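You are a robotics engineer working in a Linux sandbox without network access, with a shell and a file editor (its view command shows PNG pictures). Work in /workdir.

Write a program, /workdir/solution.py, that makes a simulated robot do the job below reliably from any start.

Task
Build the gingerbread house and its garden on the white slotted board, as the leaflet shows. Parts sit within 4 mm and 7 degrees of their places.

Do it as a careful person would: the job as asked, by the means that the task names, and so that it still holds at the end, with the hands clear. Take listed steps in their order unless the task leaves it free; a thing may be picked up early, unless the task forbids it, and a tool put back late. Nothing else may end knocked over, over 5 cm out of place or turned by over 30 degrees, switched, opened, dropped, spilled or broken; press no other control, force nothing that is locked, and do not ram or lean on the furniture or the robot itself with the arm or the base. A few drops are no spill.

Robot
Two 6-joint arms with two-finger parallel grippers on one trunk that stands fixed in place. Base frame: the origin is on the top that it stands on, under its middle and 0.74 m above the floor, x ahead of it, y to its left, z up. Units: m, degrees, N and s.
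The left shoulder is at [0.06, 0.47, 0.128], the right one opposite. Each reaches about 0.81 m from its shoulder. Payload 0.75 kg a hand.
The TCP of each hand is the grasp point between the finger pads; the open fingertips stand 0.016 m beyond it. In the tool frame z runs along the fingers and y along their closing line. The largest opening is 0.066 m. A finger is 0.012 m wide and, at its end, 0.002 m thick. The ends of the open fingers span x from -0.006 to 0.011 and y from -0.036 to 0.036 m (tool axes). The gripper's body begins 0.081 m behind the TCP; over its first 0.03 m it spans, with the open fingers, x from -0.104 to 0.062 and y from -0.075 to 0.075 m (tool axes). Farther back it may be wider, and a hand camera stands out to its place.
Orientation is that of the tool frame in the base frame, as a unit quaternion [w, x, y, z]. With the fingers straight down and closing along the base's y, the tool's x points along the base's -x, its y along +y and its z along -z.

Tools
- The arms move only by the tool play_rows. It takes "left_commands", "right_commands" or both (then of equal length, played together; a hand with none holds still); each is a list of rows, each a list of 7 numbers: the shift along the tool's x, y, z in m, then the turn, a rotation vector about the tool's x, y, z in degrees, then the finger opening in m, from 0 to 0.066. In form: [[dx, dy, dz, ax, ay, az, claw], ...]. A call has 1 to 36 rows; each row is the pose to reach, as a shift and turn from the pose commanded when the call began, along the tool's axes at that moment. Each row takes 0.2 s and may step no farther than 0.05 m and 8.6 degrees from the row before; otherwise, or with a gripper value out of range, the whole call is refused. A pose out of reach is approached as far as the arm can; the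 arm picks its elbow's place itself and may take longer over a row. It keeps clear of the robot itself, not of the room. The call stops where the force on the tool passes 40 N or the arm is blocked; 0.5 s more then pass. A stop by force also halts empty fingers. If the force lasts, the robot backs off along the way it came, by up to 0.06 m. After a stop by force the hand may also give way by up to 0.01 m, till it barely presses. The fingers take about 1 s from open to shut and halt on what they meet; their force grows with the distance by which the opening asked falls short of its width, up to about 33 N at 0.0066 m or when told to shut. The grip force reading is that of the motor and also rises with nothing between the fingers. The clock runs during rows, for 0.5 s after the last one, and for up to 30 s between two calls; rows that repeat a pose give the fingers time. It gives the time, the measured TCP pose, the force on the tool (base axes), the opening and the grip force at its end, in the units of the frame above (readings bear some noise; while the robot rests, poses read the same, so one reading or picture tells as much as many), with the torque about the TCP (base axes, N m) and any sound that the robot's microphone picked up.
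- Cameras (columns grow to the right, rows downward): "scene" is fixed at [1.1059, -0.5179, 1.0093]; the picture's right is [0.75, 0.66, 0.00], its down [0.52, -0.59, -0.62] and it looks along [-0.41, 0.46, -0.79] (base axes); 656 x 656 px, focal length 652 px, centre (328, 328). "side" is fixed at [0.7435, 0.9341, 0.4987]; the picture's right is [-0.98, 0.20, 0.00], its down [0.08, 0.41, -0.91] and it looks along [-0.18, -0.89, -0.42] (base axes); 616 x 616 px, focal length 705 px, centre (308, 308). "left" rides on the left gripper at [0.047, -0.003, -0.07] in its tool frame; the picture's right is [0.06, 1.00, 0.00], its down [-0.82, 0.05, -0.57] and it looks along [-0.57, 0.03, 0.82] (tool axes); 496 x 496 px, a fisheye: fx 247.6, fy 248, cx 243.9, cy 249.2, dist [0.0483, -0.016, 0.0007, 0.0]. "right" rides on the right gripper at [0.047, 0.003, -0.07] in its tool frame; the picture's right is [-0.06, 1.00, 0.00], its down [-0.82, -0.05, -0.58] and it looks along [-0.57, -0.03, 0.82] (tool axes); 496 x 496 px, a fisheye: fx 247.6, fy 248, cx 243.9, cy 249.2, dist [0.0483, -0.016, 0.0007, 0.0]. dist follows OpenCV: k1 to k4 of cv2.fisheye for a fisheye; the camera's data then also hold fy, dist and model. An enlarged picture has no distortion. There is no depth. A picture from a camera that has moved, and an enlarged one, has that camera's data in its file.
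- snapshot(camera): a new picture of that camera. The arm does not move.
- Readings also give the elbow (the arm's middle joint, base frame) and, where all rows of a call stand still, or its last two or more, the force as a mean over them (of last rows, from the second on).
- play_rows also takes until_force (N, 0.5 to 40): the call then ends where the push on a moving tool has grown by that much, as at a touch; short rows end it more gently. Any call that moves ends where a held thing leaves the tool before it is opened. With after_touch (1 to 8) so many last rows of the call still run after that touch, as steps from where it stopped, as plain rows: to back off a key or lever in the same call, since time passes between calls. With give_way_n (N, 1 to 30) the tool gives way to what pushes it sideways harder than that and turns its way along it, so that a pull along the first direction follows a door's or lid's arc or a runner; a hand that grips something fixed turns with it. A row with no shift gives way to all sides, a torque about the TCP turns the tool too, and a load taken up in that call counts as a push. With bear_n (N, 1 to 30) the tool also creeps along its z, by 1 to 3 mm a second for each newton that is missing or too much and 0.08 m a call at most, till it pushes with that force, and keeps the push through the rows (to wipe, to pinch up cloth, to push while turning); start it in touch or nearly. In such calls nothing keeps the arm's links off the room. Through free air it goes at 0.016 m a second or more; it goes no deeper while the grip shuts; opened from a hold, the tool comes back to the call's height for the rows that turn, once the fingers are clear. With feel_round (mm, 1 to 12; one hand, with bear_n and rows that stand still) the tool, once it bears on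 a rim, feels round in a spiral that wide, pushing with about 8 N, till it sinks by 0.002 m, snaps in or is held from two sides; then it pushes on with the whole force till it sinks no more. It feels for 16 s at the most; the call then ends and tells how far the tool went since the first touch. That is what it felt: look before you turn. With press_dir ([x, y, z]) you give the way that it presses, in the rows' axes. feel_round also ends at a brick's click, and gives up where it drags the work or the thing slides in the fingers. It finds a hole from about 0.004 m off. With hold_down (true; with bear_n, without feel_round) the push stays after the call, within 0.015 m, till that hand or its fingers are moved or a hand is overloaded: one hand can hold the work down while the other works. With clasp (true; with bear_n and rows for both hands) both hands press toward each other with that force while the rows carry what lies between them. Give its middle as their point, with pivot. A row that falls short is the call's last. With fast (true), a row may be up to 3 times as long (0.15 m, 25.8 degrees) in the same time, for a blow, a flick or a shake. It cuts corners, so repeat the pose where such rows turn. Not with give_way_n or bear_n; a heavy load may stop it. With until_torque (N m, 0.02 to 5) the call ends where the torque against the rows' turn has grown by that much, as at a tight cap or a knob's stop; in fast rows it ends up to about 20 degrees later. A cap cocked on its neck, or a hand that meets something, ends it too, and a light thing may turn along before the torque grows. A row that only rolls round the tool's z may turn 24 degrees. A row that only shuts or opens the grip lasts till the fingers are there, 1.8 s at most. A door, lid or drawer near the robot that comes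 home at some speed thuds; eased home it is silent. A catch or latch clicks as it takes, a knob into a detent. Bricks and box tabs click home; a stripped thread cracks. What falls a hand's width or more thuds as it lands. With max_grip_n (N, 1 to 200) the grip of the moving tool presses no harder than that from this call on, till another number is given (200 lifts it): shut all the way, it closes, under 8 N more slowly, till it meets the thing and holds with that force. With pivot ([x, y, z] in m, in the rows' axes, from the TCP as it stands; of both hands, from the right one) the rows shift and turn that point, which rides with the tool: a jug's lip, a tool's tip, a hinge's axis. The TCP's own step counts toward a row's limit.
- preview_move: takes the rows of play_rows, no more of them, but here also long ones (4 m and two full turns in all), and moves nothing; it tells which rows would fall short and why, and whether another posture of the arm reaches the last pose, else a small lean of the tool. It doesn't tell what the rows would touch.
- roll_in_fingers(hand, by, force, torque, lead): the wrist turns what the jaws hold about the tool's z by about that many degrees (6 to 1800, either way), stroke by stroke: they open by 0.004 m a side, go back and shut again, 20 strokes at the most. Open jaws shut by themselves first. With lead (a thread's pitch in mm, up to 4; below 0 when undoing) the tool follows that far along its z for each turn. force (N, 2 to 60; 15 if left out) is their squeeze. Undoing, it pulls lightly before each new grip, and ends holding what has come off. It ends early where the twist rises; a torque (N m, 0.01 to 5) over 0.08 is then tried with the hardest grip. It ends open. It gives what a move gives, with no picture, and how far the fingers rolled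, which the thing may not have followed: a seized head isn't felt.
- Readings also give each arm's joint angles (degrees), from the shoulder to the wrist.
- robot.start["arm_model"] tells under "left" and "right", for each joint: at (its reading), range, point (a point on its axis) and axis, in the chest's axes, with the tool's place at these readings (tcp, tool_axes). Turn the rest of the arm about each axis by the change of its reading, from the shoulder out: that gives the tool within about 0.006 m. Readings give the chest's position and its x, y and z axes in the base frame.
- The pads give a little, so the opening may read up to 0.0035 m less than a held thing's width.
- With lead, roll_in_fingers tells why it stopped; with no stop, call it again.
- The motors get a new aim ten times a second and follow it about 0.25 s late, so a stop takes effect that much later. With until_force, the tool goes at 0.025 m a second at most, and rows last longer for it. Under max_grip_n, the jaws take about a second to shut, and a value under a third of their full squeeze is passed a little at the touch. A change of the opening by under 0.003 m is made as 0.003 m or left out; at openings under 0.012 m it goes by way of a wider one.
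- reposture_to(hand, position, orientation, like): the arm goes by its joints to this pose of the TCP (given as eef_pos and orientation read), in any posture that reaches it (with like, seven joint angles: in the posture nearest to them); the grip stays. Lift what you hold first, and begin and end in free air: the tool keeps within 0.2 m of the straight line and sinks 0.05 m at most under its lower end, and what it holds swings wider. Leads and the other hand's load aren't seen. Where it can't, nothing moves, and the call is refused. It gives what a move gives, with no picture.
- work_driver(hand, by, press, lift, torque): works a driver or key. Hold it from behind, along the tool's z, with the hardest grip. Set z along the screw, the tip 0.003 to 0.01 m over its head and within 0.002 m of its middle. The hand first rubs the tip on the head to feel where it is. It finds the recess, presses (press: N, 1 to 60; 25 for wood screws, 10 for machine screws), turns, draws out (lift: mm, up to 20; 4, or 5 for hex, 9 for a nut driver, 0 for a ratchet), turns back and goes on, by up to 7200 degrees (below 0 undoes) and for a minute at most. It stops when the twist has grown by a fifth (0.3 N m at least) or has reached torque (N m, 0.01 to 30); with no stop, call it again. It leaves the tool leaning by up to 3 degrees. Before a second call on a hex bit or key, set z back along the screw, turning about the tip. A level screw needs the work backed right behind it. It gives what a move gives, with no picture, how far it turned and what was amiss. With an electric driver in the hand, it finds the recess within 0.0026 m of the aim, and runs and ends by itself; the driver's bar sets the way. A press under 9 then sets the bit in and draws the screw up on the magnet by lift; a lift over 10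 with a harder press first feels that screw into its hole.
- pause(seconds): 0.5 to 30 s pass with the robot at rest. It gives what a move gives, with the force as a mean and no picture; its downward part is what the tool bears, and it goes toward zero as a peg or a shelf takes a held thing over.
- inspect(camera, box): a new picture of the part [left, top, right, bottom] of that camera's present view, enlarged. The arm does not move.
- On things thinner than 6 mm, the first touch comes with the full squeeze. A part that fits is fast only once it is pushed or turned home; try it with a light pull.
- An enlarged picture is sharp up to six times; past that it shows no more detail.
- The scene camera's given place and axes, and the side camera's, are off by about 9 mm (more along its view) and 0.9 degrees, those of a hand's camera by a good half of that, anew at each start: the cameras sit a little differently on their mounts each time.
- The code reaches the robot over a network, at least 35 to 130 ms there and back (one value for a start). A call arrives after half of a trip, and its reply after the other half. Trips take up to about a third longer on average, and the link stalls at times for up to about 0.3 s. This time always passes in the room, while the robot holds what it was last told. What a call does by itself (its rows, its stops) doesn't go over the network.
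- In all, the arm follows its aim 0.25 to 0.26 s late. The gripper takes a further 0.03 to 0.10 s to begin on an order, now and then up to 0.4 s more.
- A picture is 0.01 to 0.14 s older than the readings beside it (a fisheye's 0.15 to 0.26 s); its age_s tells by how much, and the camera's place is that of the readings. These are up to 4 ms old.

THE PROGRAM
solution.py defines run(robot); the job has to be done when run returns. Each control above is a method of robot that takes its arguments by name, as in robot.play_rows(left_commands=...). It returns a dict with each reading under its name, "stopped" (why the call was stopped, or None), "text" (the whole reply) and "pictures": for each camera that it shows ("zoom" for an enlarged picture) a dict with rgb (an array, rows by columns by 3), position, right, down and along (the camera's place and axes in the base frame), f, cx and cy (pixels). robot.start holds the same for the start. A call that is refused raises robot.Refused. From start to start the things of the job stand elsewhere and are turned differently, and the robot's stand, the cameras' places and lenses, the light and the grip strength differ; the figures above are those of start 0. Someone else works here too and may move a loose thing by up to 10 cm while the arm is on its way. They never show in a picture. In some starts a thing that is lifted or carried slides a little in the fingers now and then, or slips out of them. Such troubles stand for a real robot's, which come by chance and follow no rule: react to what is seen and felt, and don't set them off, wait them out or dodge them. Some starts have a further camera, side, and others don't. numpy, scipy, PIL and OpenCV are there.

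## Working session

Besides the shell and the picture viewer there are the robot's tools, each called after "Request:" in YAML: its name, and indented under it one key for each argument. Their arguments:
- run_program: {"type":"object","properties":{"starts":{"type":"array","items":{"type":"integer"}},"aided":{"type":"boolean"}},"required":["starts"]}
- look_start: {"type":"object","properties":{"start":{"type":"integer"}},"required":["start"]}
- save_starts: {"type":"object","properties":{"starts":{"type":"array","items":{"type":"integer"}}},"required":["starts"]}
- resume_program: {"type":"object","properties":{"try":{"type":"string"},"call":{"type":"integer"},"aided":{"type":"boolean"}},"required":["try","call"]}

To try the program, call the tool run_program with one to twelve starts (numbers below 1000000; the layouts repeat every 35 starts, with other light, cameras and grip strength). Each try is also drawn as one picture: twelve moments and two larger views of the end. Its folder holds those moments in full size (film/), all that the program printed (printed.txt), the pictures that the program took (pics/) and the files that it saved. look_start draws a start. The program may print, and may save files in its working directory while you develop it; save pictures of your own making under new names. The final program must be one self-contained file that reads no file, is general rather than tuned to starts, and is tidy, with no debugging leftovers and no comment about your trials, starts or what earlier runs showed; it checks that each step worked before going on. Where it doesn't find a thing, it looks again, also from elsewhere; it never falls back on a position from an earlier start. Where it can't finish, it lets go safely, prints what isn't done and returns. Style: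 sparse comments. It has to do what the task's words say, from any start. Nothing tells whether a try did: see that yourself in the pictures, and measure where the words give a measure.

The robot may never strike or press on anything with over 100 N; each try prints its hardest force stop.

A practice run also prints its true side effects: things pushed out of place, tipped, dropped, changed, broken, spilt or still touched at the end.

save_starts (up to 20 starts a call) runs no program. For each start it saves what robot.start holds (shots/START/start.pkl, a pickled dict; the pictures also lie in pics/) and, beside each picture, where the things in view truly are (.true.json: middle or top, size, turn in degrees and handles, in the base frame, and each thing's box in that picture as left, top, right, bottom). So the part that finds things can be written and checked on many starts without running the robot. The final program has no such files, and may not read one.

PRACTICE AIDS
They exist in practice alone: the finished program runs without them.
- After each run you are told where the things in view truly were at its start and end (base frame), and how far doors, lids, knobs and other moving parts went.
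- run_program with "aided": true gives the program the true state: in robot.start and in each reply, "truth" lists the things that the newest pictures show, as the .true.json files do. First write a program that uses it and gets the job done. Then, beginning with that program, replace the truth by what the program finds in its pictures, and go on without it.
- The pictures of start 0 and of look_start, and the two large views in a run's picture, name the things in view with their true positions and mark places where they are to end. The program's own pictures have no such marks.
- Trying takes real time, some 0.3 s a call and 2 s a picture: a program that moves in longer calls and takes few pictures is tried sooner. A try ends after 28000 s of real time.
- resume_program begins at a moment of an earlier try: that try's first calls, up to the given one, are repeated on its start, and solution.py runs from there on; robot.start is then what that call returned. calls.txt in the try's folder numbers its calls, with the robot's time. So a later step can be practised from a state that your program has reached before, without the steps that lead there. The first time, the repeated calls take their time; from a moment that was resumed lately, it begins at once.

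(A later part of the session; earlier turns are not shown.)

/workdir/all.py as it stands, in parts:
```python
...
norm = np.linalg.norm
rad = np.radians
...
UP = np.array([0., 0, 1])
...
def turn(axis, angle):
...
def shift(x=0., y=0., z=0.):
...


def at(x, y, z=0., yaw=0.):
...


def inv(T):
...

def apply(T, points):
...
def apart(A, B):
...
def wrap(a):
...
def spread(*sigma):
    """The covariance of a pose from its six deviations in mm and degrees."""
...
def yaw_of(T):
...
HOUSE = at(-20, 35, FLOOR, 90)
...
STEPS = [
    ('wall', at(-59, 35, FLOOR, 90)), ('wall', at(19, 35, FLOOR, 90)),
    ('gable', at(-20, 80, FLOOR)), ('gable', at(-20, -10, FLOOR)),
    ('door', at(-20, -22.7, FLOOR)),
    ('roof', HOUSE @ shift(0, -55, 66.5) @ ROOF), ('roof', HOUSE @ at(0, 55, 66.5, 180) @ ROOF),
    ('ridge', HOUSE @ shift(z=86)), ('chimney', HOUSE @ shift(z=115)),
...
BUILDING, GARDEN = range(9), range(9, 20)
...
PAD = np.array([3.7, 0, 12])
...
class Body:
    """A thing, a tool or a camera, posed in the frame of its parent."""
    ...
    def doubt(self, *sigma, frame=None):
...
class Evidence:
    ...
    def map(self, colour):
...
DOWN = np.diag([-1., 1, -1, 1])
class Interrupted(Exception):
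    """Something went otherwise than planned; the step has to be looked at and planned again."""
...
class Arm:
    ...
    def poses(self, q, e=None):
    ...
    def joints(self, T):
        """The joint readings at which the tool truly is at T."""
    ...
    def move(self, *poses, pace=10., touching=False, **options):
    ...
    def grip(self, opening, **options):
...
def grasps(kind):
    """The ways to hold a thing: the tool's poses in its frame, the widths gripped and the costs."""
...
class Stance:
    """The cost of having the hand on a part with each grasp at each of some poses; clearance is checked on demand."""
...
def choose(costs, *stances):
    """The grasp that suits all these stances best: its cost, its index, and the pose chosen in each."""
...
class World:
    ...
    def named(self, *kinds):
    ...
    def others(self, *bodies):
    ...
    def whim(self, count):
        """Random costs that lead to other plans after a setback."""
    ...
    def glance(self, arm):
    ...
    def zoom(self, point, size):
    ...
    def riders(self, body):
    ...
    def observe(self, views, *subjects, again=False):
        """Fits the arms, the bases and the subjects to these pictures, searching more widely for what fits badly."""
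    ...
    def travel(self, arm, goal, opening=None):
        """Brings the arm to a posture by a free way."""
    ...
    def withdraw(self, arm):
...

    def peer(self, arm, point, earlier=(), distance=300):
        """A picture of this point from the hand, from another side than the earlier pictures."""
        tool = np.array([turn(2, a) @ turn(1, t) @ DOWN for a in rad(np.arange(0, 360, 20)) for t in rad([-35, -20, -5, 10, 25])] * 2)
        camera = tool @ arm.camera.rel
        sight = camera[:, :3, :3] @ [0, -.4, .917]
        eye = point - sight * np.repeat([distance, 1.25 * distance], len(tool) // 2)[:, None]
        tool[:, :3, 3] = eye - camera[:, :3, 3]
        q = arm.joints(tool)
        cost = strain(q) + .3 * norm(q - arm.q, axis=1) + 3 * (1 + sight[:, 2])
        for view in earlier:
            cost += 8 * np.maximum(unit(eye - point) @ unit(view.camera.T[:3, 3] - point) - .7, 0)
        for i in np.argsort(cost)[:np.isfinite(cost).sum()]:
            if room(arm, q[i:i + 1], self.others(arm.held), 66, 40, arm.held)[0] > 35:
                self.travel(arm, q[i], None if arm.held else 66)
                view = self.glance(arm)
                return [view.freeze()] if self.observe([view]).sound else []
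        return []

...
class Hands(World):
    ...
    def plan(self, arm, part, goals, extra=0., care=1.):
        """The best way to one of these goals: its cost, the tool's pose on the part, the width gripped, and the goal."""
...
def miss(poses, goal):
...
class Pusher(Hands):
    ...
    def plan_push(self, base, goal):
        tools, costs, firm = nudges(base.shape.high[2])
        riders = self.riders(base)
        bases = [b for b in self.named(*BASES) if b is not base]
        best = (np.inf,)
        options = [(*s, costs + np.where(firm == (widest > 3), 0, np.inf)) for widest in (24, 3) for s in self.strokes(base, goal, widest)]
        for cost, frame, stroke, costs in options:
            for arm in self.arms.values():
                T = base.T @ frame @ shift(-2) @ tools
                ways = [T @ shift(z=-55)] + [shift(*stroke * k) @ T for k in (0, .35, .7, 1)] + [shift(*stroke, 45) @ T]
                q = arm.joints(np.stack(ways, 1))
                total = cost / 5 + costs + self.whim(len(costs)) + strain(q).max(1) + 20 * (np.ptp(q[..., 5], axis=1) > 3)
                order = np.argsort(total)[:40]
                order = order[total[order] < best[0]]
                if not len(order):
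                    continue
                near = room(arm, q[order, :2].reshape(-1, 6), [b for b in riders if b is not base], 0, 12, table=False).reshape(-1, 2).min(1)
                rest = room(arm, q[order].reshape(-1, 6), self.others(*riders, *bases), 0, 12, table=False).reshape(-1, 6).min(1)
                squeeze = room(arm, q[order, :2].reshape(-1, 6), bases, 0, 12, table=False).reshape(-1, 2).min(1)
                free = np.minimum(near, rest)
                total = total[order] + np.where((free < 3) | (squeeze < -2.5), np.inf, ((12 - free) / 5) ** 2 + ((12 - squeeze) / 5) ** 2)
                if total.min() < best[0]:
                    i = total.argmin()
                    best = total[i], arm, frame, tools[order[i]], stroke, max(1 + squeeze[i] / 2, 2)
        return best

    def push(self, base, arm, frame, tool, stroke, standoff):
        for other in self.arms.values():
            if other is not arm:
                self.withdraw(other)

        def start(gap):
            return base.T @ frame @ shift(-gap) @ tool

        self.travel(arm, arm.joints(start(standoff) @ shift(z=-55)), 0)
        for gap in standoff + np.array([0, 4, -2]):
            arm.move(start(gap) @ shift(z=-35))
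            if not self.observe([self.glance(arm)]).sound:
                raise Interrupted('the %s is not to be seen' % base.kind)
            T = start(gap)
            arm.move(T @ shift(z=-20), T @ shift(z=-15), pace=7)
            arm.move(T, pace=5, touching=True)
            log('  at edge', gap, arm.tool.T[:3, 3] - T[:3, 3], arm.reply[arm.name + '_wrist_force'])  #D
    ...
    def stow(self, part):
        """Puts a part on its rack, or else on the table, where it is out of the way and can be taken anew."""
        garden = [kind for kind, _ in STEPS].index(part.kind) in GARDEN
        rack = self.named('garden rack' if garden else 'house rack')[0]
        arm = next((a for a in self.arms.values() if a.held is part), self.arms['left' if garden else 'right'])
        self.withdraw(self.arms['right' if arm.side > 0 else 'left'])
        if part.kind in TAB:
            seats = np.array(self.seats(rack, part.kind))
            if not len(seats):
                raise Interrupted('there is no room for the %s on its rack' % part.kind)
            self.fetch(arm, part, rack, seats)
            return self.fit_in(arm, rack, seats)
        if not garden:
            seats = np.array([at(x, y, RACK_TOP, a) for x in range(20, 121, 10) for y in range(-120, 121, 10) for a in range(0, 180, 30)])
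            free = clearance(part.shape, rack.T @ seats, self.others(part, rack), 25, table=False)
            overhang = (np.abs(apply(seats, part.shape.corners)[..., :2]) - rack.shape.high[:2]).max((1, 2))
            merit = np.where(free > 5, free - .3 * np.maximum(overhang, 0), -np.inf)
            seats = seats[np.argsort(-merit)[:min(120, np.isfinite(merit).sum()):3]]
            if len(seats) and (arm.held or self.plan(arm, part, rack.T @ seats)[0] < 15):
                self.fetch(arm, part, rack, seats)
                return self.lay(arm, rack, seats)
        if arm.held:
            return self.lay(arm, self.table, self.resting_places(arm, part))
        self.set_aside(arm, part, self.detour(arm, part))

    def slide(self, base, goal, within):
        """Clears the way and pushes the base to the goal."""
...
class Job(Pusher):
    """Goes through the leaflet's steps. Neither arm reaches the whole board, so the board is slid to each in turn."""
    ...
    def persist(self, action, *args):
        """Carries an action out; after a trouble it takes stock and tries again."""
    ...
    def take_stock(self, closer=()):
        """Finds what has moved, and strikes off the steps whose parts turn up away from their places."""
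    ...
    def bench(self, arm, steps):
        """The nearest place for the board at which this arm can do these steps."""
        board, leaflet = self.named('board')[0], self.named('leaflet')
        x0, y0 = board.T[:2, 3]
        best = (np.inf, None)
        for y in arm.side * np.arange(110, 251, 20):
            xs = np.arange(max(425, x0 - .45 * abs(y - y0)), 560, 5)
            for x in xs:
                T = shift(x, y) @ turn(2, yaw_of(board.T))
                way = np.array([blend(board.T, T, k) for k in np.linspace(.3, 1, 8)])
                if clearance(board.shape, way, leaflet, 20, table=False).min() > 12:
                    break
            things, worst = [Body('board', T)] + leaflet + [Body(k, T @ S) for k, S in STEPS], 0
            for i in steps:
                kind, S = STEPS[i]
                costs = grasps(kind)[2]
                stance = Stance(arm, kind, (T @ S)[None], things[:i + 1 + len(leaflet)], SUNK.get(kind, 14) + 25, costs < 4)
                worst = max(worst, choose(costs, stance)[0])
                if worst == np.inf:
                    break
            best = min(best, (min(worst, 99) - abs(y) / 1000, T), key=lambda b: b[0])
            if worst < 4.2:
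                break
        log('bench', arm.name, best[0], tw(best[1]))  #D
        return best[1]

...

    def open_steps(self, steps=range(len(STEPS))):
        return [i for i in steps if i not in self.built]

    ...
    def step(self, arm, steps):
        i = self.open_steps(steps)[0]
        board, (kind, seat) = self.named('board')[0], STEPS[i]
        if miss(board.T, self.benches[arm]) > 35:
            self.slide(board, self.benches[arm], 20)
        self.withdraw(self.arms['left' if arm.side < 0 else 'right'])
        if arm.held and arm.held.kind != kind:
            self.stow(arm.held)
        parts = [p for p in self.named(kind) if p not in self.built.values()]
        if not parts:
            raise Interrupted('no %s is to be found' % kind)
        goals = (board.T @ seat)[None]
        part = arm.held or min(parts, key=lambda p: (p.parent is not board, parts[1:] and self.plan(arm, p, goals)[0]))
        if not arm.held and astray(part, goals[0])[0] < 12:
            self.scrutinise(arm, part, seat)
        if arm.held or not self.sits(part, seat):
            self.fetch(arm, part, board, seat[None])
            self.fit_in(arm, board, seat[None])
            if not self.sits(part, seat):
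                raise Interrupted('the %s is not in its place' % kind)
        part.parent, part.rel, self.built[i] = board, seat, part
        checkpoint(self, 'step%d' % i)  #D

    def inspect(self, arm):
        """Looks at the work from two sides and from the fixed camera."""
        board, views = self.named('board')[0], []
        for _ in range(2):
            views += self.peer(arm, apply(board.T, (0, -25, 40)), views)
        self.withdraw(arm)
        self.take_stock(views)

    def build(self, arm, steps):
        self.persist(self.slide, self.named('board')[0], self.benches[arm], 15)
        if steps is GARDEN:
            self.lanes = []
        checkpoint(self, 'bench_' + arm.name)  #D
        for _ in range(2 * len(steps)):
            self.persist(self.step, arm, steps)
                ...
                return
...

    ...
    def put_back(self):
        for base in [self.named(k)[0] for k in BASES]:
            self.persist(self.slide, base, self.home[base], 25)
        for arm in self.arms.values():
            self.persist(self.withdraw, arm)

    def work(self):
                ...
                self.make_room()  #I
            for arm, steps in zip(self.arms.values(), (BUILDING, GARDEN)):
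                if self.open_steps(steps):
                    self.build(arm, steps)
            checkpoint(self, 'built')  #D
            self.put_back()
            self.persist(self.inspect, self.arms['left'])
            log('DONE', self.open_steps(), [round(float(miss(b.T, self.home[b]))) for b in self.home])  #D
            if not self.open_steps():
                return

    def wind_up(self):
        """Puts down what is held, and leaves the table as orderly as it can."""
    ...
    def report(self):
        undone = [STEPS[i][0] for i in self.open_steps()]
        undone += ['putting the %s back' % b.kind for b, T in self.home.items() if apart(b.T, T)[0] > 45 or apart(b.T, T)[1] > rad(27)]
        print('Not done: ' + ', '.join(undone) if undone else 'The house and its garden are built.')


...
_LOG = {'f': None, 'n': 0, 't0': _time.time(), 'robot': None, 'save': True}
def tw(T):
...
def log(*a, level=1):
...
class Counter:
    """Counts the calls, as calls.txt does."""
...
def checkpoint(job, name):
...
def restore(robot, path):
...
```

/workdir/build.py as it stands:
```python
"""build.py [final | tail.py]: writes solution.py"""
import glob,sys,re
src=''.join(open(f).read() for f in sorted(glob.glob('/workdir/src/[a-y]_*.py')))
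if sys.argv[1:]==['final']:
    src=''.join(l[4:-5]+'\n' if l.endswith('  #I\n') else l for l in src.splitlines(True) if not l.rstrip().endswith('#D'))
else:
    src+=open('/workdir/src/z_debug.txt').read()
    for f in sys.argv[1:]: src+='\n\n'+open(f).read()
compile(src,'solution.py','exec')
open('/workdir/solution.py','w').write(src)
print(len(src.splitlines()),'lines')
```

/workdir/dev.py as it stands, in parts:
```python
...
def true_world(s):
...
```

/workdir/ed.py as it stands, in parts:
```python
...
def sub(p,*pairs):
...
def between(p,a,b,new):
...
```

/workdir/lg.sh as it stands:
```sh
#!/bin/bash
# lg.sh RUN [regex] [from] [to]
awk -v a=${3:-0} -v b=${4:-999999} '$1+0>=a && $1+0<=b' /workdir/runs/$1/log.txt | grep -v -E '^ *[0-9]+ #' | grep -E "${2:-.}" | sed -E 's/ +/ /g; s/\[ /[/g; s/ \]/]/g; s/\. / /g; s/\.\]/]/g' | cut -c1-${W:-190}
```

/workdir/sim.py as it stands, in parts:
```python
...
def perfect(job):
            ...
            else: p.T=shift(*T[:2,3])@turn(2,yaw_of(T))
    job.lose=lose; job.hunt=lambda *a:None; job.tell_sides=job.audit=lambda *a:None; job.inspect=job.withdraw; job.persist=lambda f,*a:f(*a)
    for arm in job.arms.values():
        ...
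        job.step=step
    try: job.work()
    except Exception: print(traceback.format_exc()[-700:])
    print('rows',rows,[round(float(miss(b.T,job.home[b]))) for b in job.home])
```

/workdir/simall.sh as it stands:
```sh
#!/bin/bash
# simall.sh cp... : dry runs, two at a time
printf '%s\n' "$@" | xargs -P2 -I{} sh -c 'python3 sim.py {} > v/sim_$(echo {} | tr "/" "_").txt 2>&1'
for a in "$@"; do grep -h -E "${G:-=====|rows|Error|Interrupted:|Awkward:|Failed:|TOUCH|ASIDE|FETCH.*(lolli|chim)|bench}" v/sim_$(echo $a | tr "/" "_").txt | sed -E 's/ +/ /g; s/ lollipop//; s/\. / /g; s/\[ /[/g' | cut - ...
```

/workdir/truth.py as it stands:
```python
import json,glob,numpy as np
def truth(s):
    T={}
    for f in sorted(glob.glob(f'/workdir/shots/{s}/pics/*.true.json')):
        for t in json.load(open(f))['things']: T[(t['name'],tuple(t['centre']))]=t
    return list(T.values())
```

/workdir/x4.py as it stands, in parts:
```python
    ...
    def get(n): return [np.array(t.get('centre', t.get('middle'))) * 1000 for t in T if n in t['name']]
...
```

```bash
cd /workdir && cat > p.py <<'E'
from ed import *
sub('f_world','''    def peer(self, arm''','''    def give_way(self, arm):
        self.withdraw(self.arms['right' if arm.side > 0 else 'left'])

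    def peer(self, arm''')
sub('h_push','''        for other in self.arms.values():
            if other is not arm:
                self.withdraw(other)

        def start(gap):
            return base.T @ frame @ shift(-gap) @ tool

''','''        def start(gap):
            return base.T @ frame @ shift(-gap) @ tool

        self.give_way(arm)
''','''        self.withdraw(self.arms['right' if arm.side > 0 else 'left'])
''','''        self.give_way(arm)
''','''        riders = self.riders(base)
        bases =''','''        riders = self.riders(base)
        if base.kind == 'board' and any(b.kind == 'roof' for b in riders):
            # The fingers' narrow edges make the board judder more than a finger's back, and judder shifts the roofs.
            costs = costs + 4 * (np.abs(tools[:, 1, 1]) > np.abs(tools[:, 1, 0]))
        bases =''')
sub('i_job','''                T = shift(x, y) @ turn(2, yaw_of(board.T))
''','''                T = at(x, y, 0, 90 * round(yaw_of(board.T) / rad(90)))
''','''    def open_steps(''','''    def dock(self, arm, bearable=35):
        """Slides the board to this arm's bench. Where no finger can push it the rest of the way, it goes back and comes anew."""
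        board, bench = self.named('board')[0], self.benches[arm]
        self.slide(board, bench, 15)
        if miss(board.T, bench) > bearable:
            self.slide(board, shift(.3 * (bench - board.T)[0, 3], -130 * arm.side) @ bench, 30)
            self.slide(board, bench, 15)

    def open_steps(''','''        if miss(board.T, self.benches[arm]) > 35:
            self.slide(board, self.benches[arm], 20)
        self.withdraw(self.arms['left' if arm.side < 0 else 'right'])
''','''        bearable = 35 if self.setbacks < 3 else 18
        if miss(board.T, self.benches[arm]) > bearable:
            self.dock(arm, bearable)
        self.give_way(arm)
''')
between('i_job','    def inspect(self, arm):','        for _ in range(2 * len(steps)):','''    def centre_roof(self, roof, seat):
        """Brings the fingers together round the knob's proper place, which slides the roof along the ridge."""
        board, (tools, _, costs), plans = roof.parent, grasps('roof'), []
        costs = costs + np.where(np.abs(tools[:, 0, 1]) > .95, self.whim(len(costs)), np.inf)
        for arm in self.arms.values():
            stance = Stance(arm, 'roof', (board.T @ seat)[None], self.others(roof) + [Body('roof', board.T @ seat)], 0, costs < np.inf)
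            cost, g, j = choose(costs, stance)
            plans.append((cost, arm, inv(board.T) @ stance.poses[j] @ tools[g]))
        cost, arm, tool = min(plans, key=lambda plan: plan[0])
        log('CENTRE', tw(inv(seat) @ roof.rel), arm.name, cost, tw(inv(seat) @ tool @ DOWN)[3:])  #D
        if cost == np.inf:
            return
        self.give_way(arm)
        self.travel(arm, arm.joints(board.T @ tool @ shift(z=-45)), 44)
        for _ in range(3):
            arm.move(board.T @ tool @ shift(z=-30))
            roof.doubt(2, .5, .3, .3, .3, .5)
            if not self.observe([self.glance(arm)], roof).sound:
                raise Interrupted('the roof is not to be seen')
            log('  creep', tw(inv(seat) @ roof.rel))  #D
            if abs((inv(seat) @ roof.rel)[0, 3]) < 1.5:
                break
            for _ in range(3):
                arm.move(board.T @ tool @ shift(z=-14), board.T @ tool)
                aside = apply(inv(board.T @ tool) @ arm.tool.T, PAD)[1]
                if abs(aside) < .8:
                    break
            arm.grip(23)
            log('  centred', tw(inv(board.T @ tool) @ arm.tool.T), arm.width)  #D
            arm.grip(44)
            roof.rel = seat
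        arm.move(board.T @ tool @ shift(z=-45))
        self.withdraw(arm)

    def inspect(self, arm, allowed=2.2):
        """Looks at the work from two sides and from the fixed camera, and centres the roofs; tells if they are true."""
        board, views = self.named('board')[0], []
        self.give_way(arm)
        for _ in range(2):
            views += self.peer(arm, apply(board.T, (0, -25, 40)), views)
        self.withdraw(arm)
        self.take_stock(views)
        roofs = {part: STEPS[i][1] for i, part in self.built.items() if part.kind == 'roof'}
        for roof in roofs:
            roof.cov = spread(4, .5, .3, .3, .3, .5)
        self.observe(views + [self.zoom(apply(board.T @ HOUSE, 90 * UP), 200)], *roofs)
        log('ROOFS', [tw(inv(seat) @ roof.rel)[:3] for roof, seat in roofs.items()])  #D
        for roof, seat in roofs.items():
            if abs((inv(seat) @ roof.rel)[0, 3]) > allowed:
                self.centre_roof(roof, seat)
        return all(abs((inv(seat) @ roof.rel)[0, 3]) <= allowed for roof, seat in roofs.items())

    def build(self, arm, steps):
        self.persist(self.dock, arm)
        if steps is GARDEN:
            self.lanes = []
            self.persist(self.inspect, arm)
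        checkpoint(self, 'bench_' + arm.name)  #D
''')
E
cat ed.py; cat src/z_debug.txt; cat x3.py; grep -h -E "TROUBLE|STOPPED" runs/022*/log.txt | grep -v "notched tree cannot" | cut -c1-250; grep -l STOPPED runs/022*/log.txt
```

```text
def _p(p): return '/workdir/'+(p if '.' in p else 'src/%s.py'%p)
def sub(p,*pairs):
    p=_p(p); s=open(p).read()
    for a,b in zip(pairs[::2],pairs[1::2]):
        assert s.count(a)==1,(p,a,s.count(a)); s=s.replace(a,b)
    open(p,'w').write(s)
def between(p,a,b,new):
    p=_p(p); s=open(p).read(); assert s.count(a)==1,(a,s.count(a)); i=s.index(a); j=s.index(b,i+1) if b else len(s)
    open(p,'w').write(s[:i]+new+s[j:])


import pickle, time as _time, traceback, sys
np.set_printoptions(precision=2, suppress=True, linewidth=250)
_LOG = {'f': None, 'n': 0, 't0': _time.time(), 'robot': None, 'save': True}


def tw(T):
    v = to_twist(T)
    return np.r_[v[:3], np.degrees(v[3:])].round(1)


def log(*a, level=1):
    if _LOG['f'] is None:
        _LOG['f'] = open('log.txt', 'w', buffering=1)
    print('%4d' % (_time.time() - _LOG['t0']), '#' * (level - 1), *['%.2f' % x if isinstance(x, float) else x for x in a], file=_LOG['f'])


def draw(view, bodies, blockers=None, k=2, crop=None, col=(255, 0, 255), im=None, sp=3):
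    if im is None:
        im = cv2.resize(view.rgb[..., ::-1].astype(np.uint8), None, fx=k, fy=k, interpolation=cv2.INTER_CUBIC)
    for b in bodies:
        r = view.edges(b, bodies if blockers is None else blockers, sp / k * 2)
        for u, o in zip(view.project(apply(b.T, r[:, :3])), r[:, 10]):
            cv2.circle(im, tuple(np.round(((u + .5) * k - .5) * 16).astype(int)), 14, col if o else (255, 255, 0), -1, cv2.LINE_AA, 4)
    if crop is not None:
        im = im[crop[1] * k:crop[3] * k, crop[0] * k:crop[2] * k]
    return im


def record(world, views, fit=None):
    """Saves the state of the world with these views."""
    if not _LOG['save']:
        return
    _LOG['n'] += 1
    arms = {n: (a.tool.T, a.width, a.q, a.error.copy()) for n, a in world.arms.items()}
    V = [dict(jpg=cv2.imencode('.png', v.rgb[..., ::-1].astype(np.uint8))[1], f=v.f, c=v.c, dist=v.dist, T=v.camera.T, shade=[(b.T, (FINGERS + PALM + LINKS).index(b.shape), b.margin) for b in v.shade]) for v in views]
    pickle.dump(dict(views=V, things=[(b.kind, b.T) for b in world.things], parents=[world.things.index(b.parent) if b.parent in world.things else -1 for b in world.things], arms=arms), open('rec%03d.pkl' % _LOG['n'], 'wb'))
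    return _LOG['n']


class Counter:
    """Counts the calls, as calls.txt does."""

    def __init__(self, robot, n=0):
        self.robot, self.start, self.Refused, self.n = robot, robot.start, robot.Refused, n

    def __getattr__(self, name):
        def call(**k):
            self.n += 1
            return getattr(self.robot, name)(**k)
        return call


class _P(pickle.Pickler):
    def persistent_id(self, o):
        if isinstance(o, Counter): return ('robot', 0)
        if isinstance(o, Shape): return ('shape', (list(SHAPES.values()) + FINGERS + PALM + LINKS).index(o))
        if isinstance(o, type) and o.__name__ in ('Body', 'Arm', 'View'): return ('class', o.__name__)


def checkpoint(job, name):
    if not _LOG['save']:
        return
    log('CHECKPOINT', name, 'call', job.robot.n, 'cpu %d' % _time.process_time(), 'robot t', max(a.reply.get('t', 0) for a in job.arms.values()))
    job.whole.maps = {}
    state = dict(job.__dict__); whole = state.pop('whole')
    state['lens'] = dict(f=whole.f[0], cx=whole.c[0] + .5, cy=whole.c[1] + .5, size=whole.size)
    replies = {a: a.reply for a in job.arms.values()}
    for a in replies: a.reply = {k: v for k, v in a.reply.items() if k != 'pictures'}
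    _P(open('cp_%s.pkl' % name, 'wb')).dump((job.robot.n, state))


class Abort(Exception):
    pass


def troubled(job, action, trouble):
    log('TROUBLE', action.__name__, repr(trouble)[:300], getattr(trouble.args[0], 'kind', ''), 'call', job.robot.n, 'at', [f.name for f in traceback.extract_tb(trouble.__traceback__)][1:])
    checkpoint(job, 'trouble%d' % job.robot.n)
    _LOG['troubles'] = _LOG.get('troubles', 0) + 1
    if _LOG['troubles'] >= _LOG.get('limit', 99) or job.setbacks >= _LOG.get('row', 99) or _time.time() - _LOG['t0'] > _LOG.get('budget', 1e9):
        raise Abort()


def restore(robot, path):
    class U(pickle.Unpickler):
        def persistent_load(self, i):
            return robot if i[0] == 'robot' else globals()[i[1]] if i[0] == 'class' else (list(SHAPES.values()) + FINGERS + PALM + LINKS)[i[1]]
    robot.n, state = U(open(path, 'rb')).load()
    job = Job.__new__(Job); lens = state.pop('lens'); job.__dict__.update(state)
    job.whole = View(dict(rgb=np.zeros((*lens['size'][::-1], 3)), **lens), job.scene)
    return job
RESUME = None
_LOG.update(limit=12, row=5, budget=6000)


def run(robot):
    try:
        robot = Counter(robot)
        job = restore(robot, RESUME) if RESUME else Job(robot)
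        job.work()
        job.report()
    except Exception:
        log(traceback.format_exc()); print(traceback.format_exc()[-200:])
1871  STOPPED t: 1230.5
1877  TROUBLE slide Interrupted('stopped in row 9 (right hand): the arm was blocked (hand on something outside); the commanded pose is now the measured one')  call 631 at ['slide', 'push', 'move', 'follow', 'send']
 898  TROUBLE step Missing(<<run_path>.Body object at 0x7fd54ba14ad0>) roof call 266 at ['step', 'fetch', 'pick']
 255  TROUBLE slide Missing(<<run_path>.Body object at 0x7f4c90db8ad0>) roof call 50 at ['slide', 'stow', 'fetch', 'pick']
1059  TROUBLE step Awkward('the chimney does not stay still in the hand')  call 341 at ['step', 'fetch', 'set_aside', 'lay']
runs/022_start196/log.txt
```

```bash
cd /workdir && W=230 ./lg.sh 022_start196 '.' 1815 1895 | cut -c1-230; grep -A14 STOPPED runs/022_start196/log.txt | head -30 | cut -c1-200; grep -h "gripped" runs/022_start19*/log.txt | awk '{print $3}' | awk '$1>15 && $1<24' | sort -n | tr '\n' ' '
```

```text
1816 observe shhsss share 0.85 7217 | red lollipop 0.89/60 [3 -3.2 -0.3 -2.1 -0.7 -0.2] rec 107
1816 audit red lollipop 0.25 59.00 0.92 0.48
1820 observe shhsss share 0.86 7223 | green lollipop 0.84/78 [2.3 -3.6 1 -6.3 -3.2 -0] rec 108
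1820 audit green lollipop 0.31 73.00 0.86 0.45
1820 CHECKPOINT built call 608 cpu 173 robot t 1184.80
1820 PUSH board [421.5 130 0 0 0 96.3] to [463.9 -9.1 -0 0 0 91.4] 1.17 ('left', array([135., 20]), array([-11 , -11 , 89.5]), array([52.91, -135.48]))
1831 observe h share 0.84 702 rec 109
1835 at edge 6.61 [0.12 1.25 0.38] [0.7, -0.8, 2.7]
1847 pushed [52.91 -135.48] [59.3 -125.41 0.02] [-10.5, 14.6, 2.5]
1854 observe hs share 0.81 1683 | board 0.80/310 [1.3 -1.2 0 0 0 0.8] rec 110
1854 PUSH house rack [471.5 -462.7 0 0 0 4.1] to [487.3 -327.2 0 0 0 3.3] 0.56 ('right', array([-27., -140]), array([0., 0., 180]), array([11.56, 135.91]))
1865 observe h share 0.99 398 rec 111
1868 at edge 7.00 [-0.24 -0.07 -0.11] [1.1, 0.1, 2.2]
1871 STOPPED t: 1230.5
1877 observe hs share 0.86 1584 | house rack 0.86/680 [1.8 6.3 0 0 0 0.2] rec 112
1877 TROUBLE slide Interrupted('stopped in row 9 (right hand): the arm was blocked (hand on something outside); the commanded pose is now the measured one') call 631 at ['slide', 'push', 'move', 'follow', 'send']
1877 CHECKPOINT trouble631 call 631 cpu 176 robot t 1233.40
1883 observe s share 0.82 1205 rec 113
1887 observe ssss share 0.87 4876 rec 114
1889 observe ssss share 0.87 4875 | red lollipop 0.81/44 [2.7 -1.7 -0.4 -0.3 0 -0] rec 115
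1889 audit red lollipop 0.25 45.00 0.83 0.58
1889 PUSH house rack [471.5 -462.7 -0 0 0 4.1] to [487.3 -327.2 0 0 0 3.3] 0.93 ('right', array([-27., -140]), array([0., 0., 0]), array([11.58, 135.82]))
1871  STOPPED t: 1230.5
left_eef_pos: [0.321, 0.6549, 0.2453]
left_orientation: [0.059, -0.3, 0.952, 0.018]
left_wrist_force: [-0.3, 0.1, -0.2]
left_moment: [0.04, 0.02, 0.0]
left_grip_width: 0.0
left_grasp_force: 15.3
left_joint angles: [-35.4, -12.1, 0.0, 100.2, 0.1, 84.8, -0.5]
left_elbow: [0.056, 0.467, 0.4339]
right_eef_pos: [0.4433, -0.6143, 0.0146]
right_orientation: [0.017, 0.717, 0.696, -0.041]
right_wrist_force: [-2.7, 1.5, 0.1]
right_moment: [-0.02, 0.04, -0.07]
right_grip_width: 0.0
right_grasp_force: 16.9
18.20 18.20 18.20 18.30 18.40 18.40 18.40 18.50 18.60 18.60 18.60 19.00 19.00 19.10 19.10 19.10 19.30 19.30 19.30 19.30 19.30 19.40 19.40 19.40 19.40 19.40 19.40 19.40 19.40 19.60 19.60 19.60 19.70 19.70 19.70 20.00 21.70 22.00 22.30 22.40 
```

```bash
cd /workdir && python3 p.py && cat > p.py <<'E'
from ed import *
sub('i_job','arm.grip(23)','arm.grip(22.5)',
'''    def inspect(self, arm, allowed=2.2):
        """Looks at the work from two sides and from the fixed camera, and centres the roofs; tells if they are true."""''',
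'''    def inspect(self, arm, allowed=2.2):
        """Looks at the work from two sides and from the fixed camera, and centres the roofs if they have crept."""''',
'''        roofs = {part: STEPS[i][1] for i, part in self.built.items() if part.kind == 'roof'}
        for roof in roofs:
''','''        roofs = [part for part in self.built.values() if part.kind == 'roof']
        for roof in roofs:
''','''        log('ROOFS', [tw(inv(seat) @ roof.rel)[:3] for roof, seat in roofs.items()])  #D
        for roof, seat in roofs.items():
            if abs((inv(seat) @ roof.rel)[0, 3]) > allowed:
                self.centre_roof(roof, seat)
        return all(abs((inv(seat) @ roof.rel)[0, 3]) <= allowed for roof, seat in roofs.items())
''','''        log('ROOFS', [tw(inv(seat) @ roof.rel)[:3] for roof, seat in self.crept(-1)])  #D
        for roof, seat in self.crept(allowed):
            self.centre_roof(roof, seat)
''','''    def centre_roof(self''','''    def crept(self, allowed):
        """The roofs that lie farther than this from their seats along the ridge, each with its seat."""
        roofs = [(part, STEPS[i][1]) for i, part in self.built.items() if part.kind == 'roof']
        return [(roof, seat) for roof, seat in roofs if abs((inv(seat) @ roof.rel)[0, 3]) > allowed]

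    def centre_roof(self''','''        for _ in range(2 * len(steps)):
            self.persist(self.step, arm, steps)
            if not self.open_steps(steps):
                self.persist(self.inspect, arm)
            if not self.open_steps(steps):
                return
''','''        for _ in range(2 * len(steps)):
            if not self.open_steps(steps):
                return
            self.persist(self.step, arm, steps)
            if not self.open_steps(steps):
                self.persist(self.inspect, arm)
''','''            for arm, steps in zip(self.arms.values(), (BUILDING, GARDEN)):
                if self.open_steps(steps):
                    self.build(arm, steps)
''','''            if self.open_steps(BUILDING):
                self.build(self.arms['right'], BUILDING)
            self.build(self.arms['left'], GARDEN)
''','''self.persist(self.inspect, self.arms['left'])''','''self.persist(self.inspect, self.arms['left'], 2.6)''',
'''            if not self.open_steps():
                return

    def wind_up''','''            if not self.open_steps() and not self.crept(3):
                return

    def wind_up''',
'''        undone = [STEPS[i][0] for i in self.open_steps()]
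''','''        undone = [STEPS[i][0] for i in self.open_steps()] + ['centring a roof' for _ in self.crept(4)]
''')
sub('i_job','''            arm.grip(44)
            roof.rel = seat
        arm.move(board.T @ tool @ shift(z=-45))
''','''            arm.grip(44)
            roof.rel = seat
        arm.move(board.T @ tool @ shift(z=-45))
''')
E
python3 p.py; cat > t47.py <<'E'
# benches and roof centring: feasibility over layouts
from dev import *
class Fake:
    class Refused(Exception): pass
    def __init__(s,n): s.start=start(n)
import dev
dev.log=lambda *a,**k:None
nums={}
for d in glob.glob('shots/*'): nums.setdefault(int(d.split('/')[1])%35,int(d.split('/')[1]))
for n in map(int,sys.argv[1:]):
    job=Job(Fake(nums[n])); B=job.things=true_world(nums[n]); B.append(Body('leaflet',at(min(300,B[0].T[0,3]-160),0))); board=B[0]
    L=[]; dev.log=lambda *a,**k:L.append(a)
    R,Lf=job.arms['right'],job.arms['left']
    places=[job.bench(R,BUILDING),job.bench(Lf,GARDEN),board.T]
    job.things=[board,B[-1]]; out=[]
    for k,S in STEPS: b=Body(k,board.T@S,board); job.things.append(b)
    tools,_,costs=grasps('roof'); costs=costs+np.where(np.abs(tools[:,0,1])>.95,0,np.inf); home=tw(board.T)[[0,1,5]]
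    for T in places:
        board.T=T
        out.append([round(float(min(choose(costs,Stance(a,'roof',r.T[None],job.things,0,costs<np.inf))[0] for a in (R,Lf))),1) for r in job.named('roof')])
    print(n,home,['%.1f %d %d'%(l[2],*l[3][:2]) for l in L],out,flush=True)
E
(python3 t47.py $(seq 0 2 34) > v/o1.txt 2>&1 &  python3 t47.py $(seq 1 2 33) > v/o2.txt 2>&1; wait); sort -n v/o1.txt v/o2.txt
```

```text
0 [554.  58. -12.] ['3.1 478 -110', '3.1 476 230'] [[inf, 1.0], [3.4, 1.1], [inf, 1.0]]
1 [426. -12.  94.] ['3.5 425 -150', '3.9 425 150'] [[1.6, 1.0], [1.0, 1.0], [1.0, 1.0]]
2 [480. -29.  94.] ['3.6 425 -150', '3.9 425 150'] [[1.6, 1.0], [1.0, 1.0], [1.0, 1.0]]
3 [515. -19.  92.] ['2.8 438 -190', '2.7 430 170'] [[2.5, 1.0], [1.0, 1.3], [1.0, 1.0]]
4 [460. -23.  87.] ['3.5 425 -150', '3.9 425 150'] [[1.6, 1.0], [1.0, 1.0], [1.0, 1.0]]
5 [530.  40.  90.] ['3.4 435 -170', '2.3 453 210'] [[2.2, 1.0], [1.0, 2.6], [1.0, 1.0]]
6 [521. -18.  90.] ['3.2 443 -190', '3.4 436 170'] [[2.5, 1.0], [1.0, 1.5], [1.0, 1.0]]
7 [524.  43.  -8.] ['2.8 455 -110', '3.7 457 190'] [[6.3, 1.0], [3.3, 1.0], [inf, 1.0]]
8 [465.  -5.  90.] ['3.5 425 -150', '3.9 425 150'] [[1.6, 1.0], [1.0, 1.0], [1.0, 1.0]]
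9 [530.  40.  90.] ['3.4 435 -170', '2.3 453 210'] [[2.2, 1.0], [1.0, 2.6], [1.0, 1.0]]
10 [500.  21.  10.] ['2.7 451 -110', '3.1 450 190'] [[6.1, 1.0], [3.2, 1.0], [inf, 1.0]]
11 [531.   2.  91.] ['3.3 444 -190', '2.4 446 190'] [[2.5, 1.0], [1.0, 1.8], [1.0, 1.0]]
12 [511.  44.  87.] ['3.5 425 -150', '2.4 445 190'] [[1.6, 1.0], [1.0, 1.8], [1.0, 1.0]]
13 [ 454.  -16. -176.] ['3.4 445 -190', '3.3 445 190'] [[1.0, 4.0], [1.0, 4.7], [1.0, inf]]
14 [512.  39. -92.] ['3.1 445 -110', '2.5 444 190'] [[1.0, 1.6], [3.4, 1.0], [2.4, 1.1]]
15 [ 519.    2. -168.] ['3.6 447 -190', '3.9 449 190'] [[1.0, 4.0], [1.0, 4.9], [1.0, inf]]
16 [539.  49.  87.] ['3.9 440 -170', '3.4 466 210'] [[2.4, 1.0], [1.0, 2.8], [1.0, 1.0]]
17 [530.  40.  90.] ['3.4 435 -170', '2.3 453 210'] [[2.2, 1.0], [1.0, 2.6], [1.0, 1.0]]
18 [488.  -1.  94.] ['3.5 425 -150', '3.9 425 150'] [[1.6, 1.0], [1.0, 1.0], [1.0, 1.0]]
19 [ 456.  -22. -166.] ['3.9 470 -210', '3.8 470 250'] [[1.0, 4.1], [1.0, 4.4], [1.0, inf]]
20 [ 499.   26. -167.] ['3.8 450 -190', '3.0 450 210'] [[1.0, 4.0], [1.0, 4.4], [1.0, inf]]
21 [453.  -2.  91.] ['3.5 425 -150', '3.9 425 150'] [[1.6, 1.0], [1.0, 1.0], [1.0, 1.0]]
22 [493.  29.   9.] ['2.7 450 -110', '3.1 450 190'] [[6.1, 1.0], [3.2, 1.0], [inf, 1.0]]
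23 [479. -32.  91.] ['3.6 425 -150', '3.9 425 150'] [[1.6, 1.0], [1.0, 1.0], [1.0, 1.0]]
24 [ 490.   61. -172.] ['3.8 450 -190', '3.0 450 210'] [[1.0, 4.0], [1.0, 4.4], [1.1, inf]]
25 [505.  33.  87.] ['3.5 425 -150', '3.7 443 170'] [[1.6, 1.0], [1.0, 1.6], [1.0, 1.0]]
26 [ 495.   19. -179.] ['3.8 450 -190', '3.0 450 210'] [[1.0, 4.0], [1.0, 4.4], [1.0, inf]]
27 [530.  40.  90.] ['3.4 435 -170', '2.3 453 210'] [[2.2, 1.0], [1.0, 2.6], [1.0, 1.0]]
28 [ 519.   35. -101.] ['3.2 453 -110', '2.6 449 190'] [[1.0, 1.7], [3.5, 1.0], [1.7, 2.5]]
29 [480. -10.  90.] ['3.5 425 -150', '3.9 425 150'] [[1.6, 1.0], [1.0, 1.0], [1.0, 1.0]]
30 [533.  27.  88.] ['2.7 435 -190', '3.7 459 190'] [[2.5, 1.0], [1.0, 2.1], [1.0, 1.0]]
31 [489.  -7. -87.] ['3.1 442 -110', '3.0 425 150'] [[1.0, 1.6], [2.9, 1.0], [1.6, 1.0]]
32 [532. -18. 170.] ['2.6 450 -210', '3.8 448 190'] [[1.0, 4.0], [1.0, 4.8], [1.1, inf]]
33 [516.  64.   3.] ['2.7 447 -110', '3.8 459 190'] [[5.9, 1.0], [3.4, 1.0], [inf, 1.0]]
34 [507.  45.  90.] ['3.5 425 -150', '2.4 441 190'] [[1.6, 1.0], [1.0, 1.7], [1.0, 1.0]]
```

```bash
cd /workdir && cp -r src src_bak7 && cat > x5.py <<'E'
RESUME = None
_LOG.update(limit=12, row=5, budget=6000)
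_put_back = Job.put_back


def put_back(self):
    if not _LOG.get('spoilt') and not self.open_steps():
        _LOG['spoilt'] = True
        for roof, seat in self.crept(-1):
            self.persist(self.centre_roof, roof, seat @ shift(4.5))
        self.withdraw(self.arms['left'])
    _put_back(self)


Job.put_back = put_back


def run(robot):
    try:
        robot = Counter(robot)
        job = restore(robot, RESUME) if RESUME else Job(robot)
        job.work()
        job.report()
    except Exception:
        log(traceback.format_exc()); print(traceback.format_exc()[-200:])
E
python3 build.py x5.py && FAST=1 G='=====|rows|Error|Interrupted:|Failed:|TOUCH|AT|PUSH b' ./simall.sh 28 32 0 runs/022_start203/cp_trouble351.pkl; df -h . | tail -1
```

```text
2569 lines
===== 28
 6 PUSH board [519 35 0 -0 -0 -101.] to [453.8 -110 0 0 0 -90 ] 2.17 ('left', array([-135., 20.]), array([2.4,
 AT 6 [4.4 3.9 -0.8]
 6 PUSH board [458.2 -106.1 0 -0 -0 -90.8] to [449.2 190 0 0 0 -90 ] 0.92 ('right', array([135., 10.]), array(
 7 PUSH board [450.3 41.8 0 0 0 -89.9] to [449.2 190 0 0 0 -90 ] 2.58 ('right', array([135., -0.]), array([10.
 AT 1 [0.8 0 0.1]
 7 PUSH board [450 190 0 0 0 -89.9] to [519 35 0 -0 -0 -101.] 6.62 ('left', array([-135., -40.]), array([-11 ,
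TypeError: World.withdraw() takes 2 positional arguments but 3 were given
rows [899] [20, 3, 24]
===== 32
 6 PUSH board [532 -18 0 0 0 170.] to [450.6 -210 0 0 0 180 ] 2.29 ('left', array([-13.5, -100 ]), array([14.1
 7 PUSH board [491.3 -112.4 0 0 0 174.9] to [450.6 -210 0 0 0 180 ] 3.57 ('right', array([-27., -100.]), array
 AT 5 [-3.4 2.8 -0.8]
 7 PUSH board [447.2 -207.2 0 0 0 179.2] to [448.4 190 0 0 0 180 ] 5.40 ('right', array([0., 100.]), array([10
 7 PUSH board [450.1 -8.6 0 0 0 179.2] to [448.4 190 0 0 0 180 ] 3.99 ('right', array([0., 100.]), array([10.2
 AT 5 [4.6 0 -0.8]
 8 PUSH board [453 190 0 0 0 179.2] to [532 -18 0 0 0 170.] 2.36 ('left', array([27., -100.]), array([-11 , -1
 8 PUSH board [488.7 86 0 0 0 174.6] to [532 -18 0 0 0 170.] 4.29 ('left', array([40.5, -100 ]), array([2.4, -
TypeError: World.withdraw() takes 2 positional arguments but 3 were given
rows [1030] [14, 6, 5]
===== 0
 7 PUSH board [554 58 0 0 0 -12.] to [478.4 -110 0 0 0 0 ] 2.99 ('left', array([13.5, 100 ]), array([25.1, 25.
 AT 7 [0.2 3.9 -2.1]
 7 PUSH board [478.6 -106.1 0 0 0 -2.1] to [476.6 230 0 0 0 0 ] 2.25 ('right', array([-0., -100.]), array([-2.
 7 PUSH board [484.9 61.8 0 0 0 -2.1] to [476.6 230 0 0 0 0 ] 8.19 ('right', array([13.5, -100 ]), array([22 ,
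 AT 5 [-1.2 -0.7 1.9]
 9 PUSH board [475.4 229.3 0 0 0 1.9] to [554 58 0 0 0 -12.] 9.23 ('left', array([-54., 100.]), array([-10.2, 
 9 PUSH board [489.2 182 0 0 0 7.4] to [554 58 0 0 0 -12.] 7.93 ('left', array([13.5, 100 ]), array([-36.7, -1
 10 PUSH board [496.2 113.4 0 0 0 4.2] to [554 58 0 0 0 -12.] 11.71 ('left', array([-135., 70.]), array([-25.1
 10 PUSH board [574.6 95 0 0 0 -6.5] to [554 58 0 0 0 -12.] 4.97 ('left', array([67.5, 100 ]), array([59.6, -1
TypeError: World.withdraw() takes 2 positional arguments but 3 were given
rows [1007] [4, 6, 4]
===== runs/022_start203/cp_trouble351.pkl
 0 PUSH board [494.9 177 0 -0 -0 -91.1] to [454 190 0 -0 -0 -101.1] inf []
 0 PUSH board [494.9 177 0 -0 -0 -91.1] to [441.7 60 0 -0 -0 -101.1] 3.92 ('left', array([-135., 50.]), array(
 1 PUSH board [456.3 57.8 0 -0 -0 -98.1] to [454 190 0 -0 -0 -101.1] 5.38 ('right', array([135., 10.]), array(
 1 PUSH board [466.2 189.6 0 -0 -0 -97.3] to [454 190 0 -0 -0 -101.1] inf []
 AT 16 [12.2 -0.4 3.8]
 1 PUSH board [466.2 189.6 0 -0 -0 -97.3] to [516.4 29.2 0 -0 -0 -101.1] 4.66 ('left', array([-135., -60.]), a
TypeError: World.withdraw() takes 2 positional arguments but 3 were given
rows [413] [23, 5, 10]
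/dev/vda        252G  9.8G   72G  13% /
```

```bash
cd /workdir && cat > p.py <<'E'
from ed import *
sub('i_job','''            self.persist(self.slide, base, self.home[base], 25)
''','''            turned = wrap(yaw_of(base.T) - yaw_of(self.home[base]))
            self.persist(self.slide, base, self.home[base] @ turn(2, np.clip(turned, -rad(8), rad(8))), 25)
''')
sub('sim.py','job.inspect=job.withdraw;','job.inspect=lambda a,*k:job.withdraw(a);')
E
python3 p.py; python3 build.py x5.py && FAST=1 G='=====|rows|Error|Interrupted:|Failed:|TOUCH|PUSH b.* ([7-9]|1[0-9])\.[0-9][0-9] \(|inf' ./simall.sh 0 7 10 15 19 20 22 24 28 32 33 30 16
```

```text
2570 lines
===== 0
 11 PUSH board [484.9 61.8 0 0 0 -2.1] to [476.6 230 0 0 0 0 ] 8.19 ('right', array([13.5, -100 ]), array([22 
 12 PUSH board [475.4 229.3 0 0 0 1.9] to [554 58 0 0 0 -4.] 10.24 ('left', array([-94.5, 100 ]), array([34.4,
rows [907] [32, 11, 21]
===== 7
 9 PUSH board [452.7 189.3 0 0 0 0.5] to [524 43 0 0 0 0.] 8.44 ('left', array([-94.5, 100 ]), array([34.4, -1
rows [905] [34, 0, 20]
===== 10
 15 PUSH board [451.3 190 0 0 0 1 ] to [500 21 0 0 0 2.] 9.44 ('left', array([-40.5, 100 ]), array([-10.2, -36
rows [888] [25, 6, 18]
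===== 15
rows [969] [17, 8, 5]
===== 19
rows [1092] [24, 4, 0]
===== 20
rows [995] [25, 4, 14]
===== 22
 10 PUSH board [448.7 190 0 0 0 1.5] to [493 29 0 0 0 1.5] 11.22 ('left', array([-13.5, 100 ]), array([-48.3, 
 11 PUSH board [468.7 24.9 0 0 0 5.5] to [493 29 0 0 0 1.5] inf []
rows [826] [26, 0, 9]
===== 24
rows [943] [21, 16, 3]
===== 28
rows [899] [22, 4, 27]
===== 32
rows [1062] [23, 22, 5]
===== 33
 9 PUSH board [460.6 189.4 0 0 0 -2.7] to [516 64 0 0 0 -2.7] 11.18 ('left', array([-94.5, 100 ]), array([34.4
rows [915] [13, 0, 15]
===== 30
rows [944] [11, 7, 8]
===== 16
rows [942] [10, 1, 9]
```

```bash
cd /workdir && cat > p.py <<'E'
from ed import *
sub('sim.py','''    try: job.work()''','''    if os.environ.get('NOISE'):
        rng=np.random.default_rng(int(os.environ['NOISE'])+int(a) if a.isdigit() else 0); push=job.push
        def noisy(base,arm,frame,tool,stroke,standoff):
            n=(base.T@frame)[:2,0]; k=norm(stroke)/180; push(base,arm,frame,tool,stroke,standoff)
            lat=stroke-n*(stroke@n)
            base.T=shift(*(-.2*lat-.05*stroke+k*rng.normal(0,7)*np.array([-n[1],n[0]])))@base.T@turn(2,rad(rng.normal(0,5)*k))
        job.push=noisy
    try: job.work()''',"print('rows',rows,","print('rows',rows,[round(float(apart(b.T,job.home[b])[0])) for b in job.home],")
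E
python3 p.py; for s in 100 200 300; do NOISE=$s FAST=1 G='=====|rows|Error|Interrupted:|Failed:|AT [2-9][0-9]' ./simall.sh 0 7 10 22 33 28 32 19| tr '\n' ' ' | sed 's/=====/\n/g'; done
```

```text
 0 rows [1193] [5, 8, 6] [15, 17, 17] 
 7 rows [1215] [15, 17, 8] [32, 17, 15] 
 10 rows [1004] [23, 6, 6] [29, 6, 18] 
 22 rows [822] [21, 10, 13] [25, 13, 17] 
 33 rows [1303] [1, 13, 9] [8, 25, 16] 
 28 rows [1086] [2, 7, 3] [24, 15, 33] 
 32 rows [1134] [3, 7, 15] [19, 21, 21] 
 19 rows [1339] [8, 10, 19] [28, 15, 30] 
 0 rows [1265] [5, 8, 7] [27, 13, 16] 
 7 rows [1072] [7, 6, 4] [17, 14, 18] 
 10 rows [1029] [0, 13, 16] [19, 15, 34] 
 22 rows [1092] [20, 15, 11] [32, 28, 11] 
 33 rows [1000] [4, 14, 5] [22, 20, 21] 
 28 rows [1156] [14, 15, 4] [21, 16, 36] 
 32 rows [1129] [20, 8, 20] [30, 22, 21] 
 19 rows [1328] [11, 9, 15] [30, 25, 15] 
 0 rows [1115] [5, 10, 13] [28, 18, 13] 
 7 rows [1003] [15, 11, 4] [35, 13, 23] 
 10 rows [979] [13, 9, 9] [34, 12, 24] 
 22 rows [1023] [17, 17, 6] [19, 18, 11] 
 33 rows [1114] [7, 8, 6] [8, 14, 27] 
 28 rows [1253] [2, 15, 2] [20, 15, 18] 
 32 rows [1084] [22, 11, 6] [33, 11, 9] 
 19 rows [1330] [3, 14, 13] [4, 18, 17] 
```

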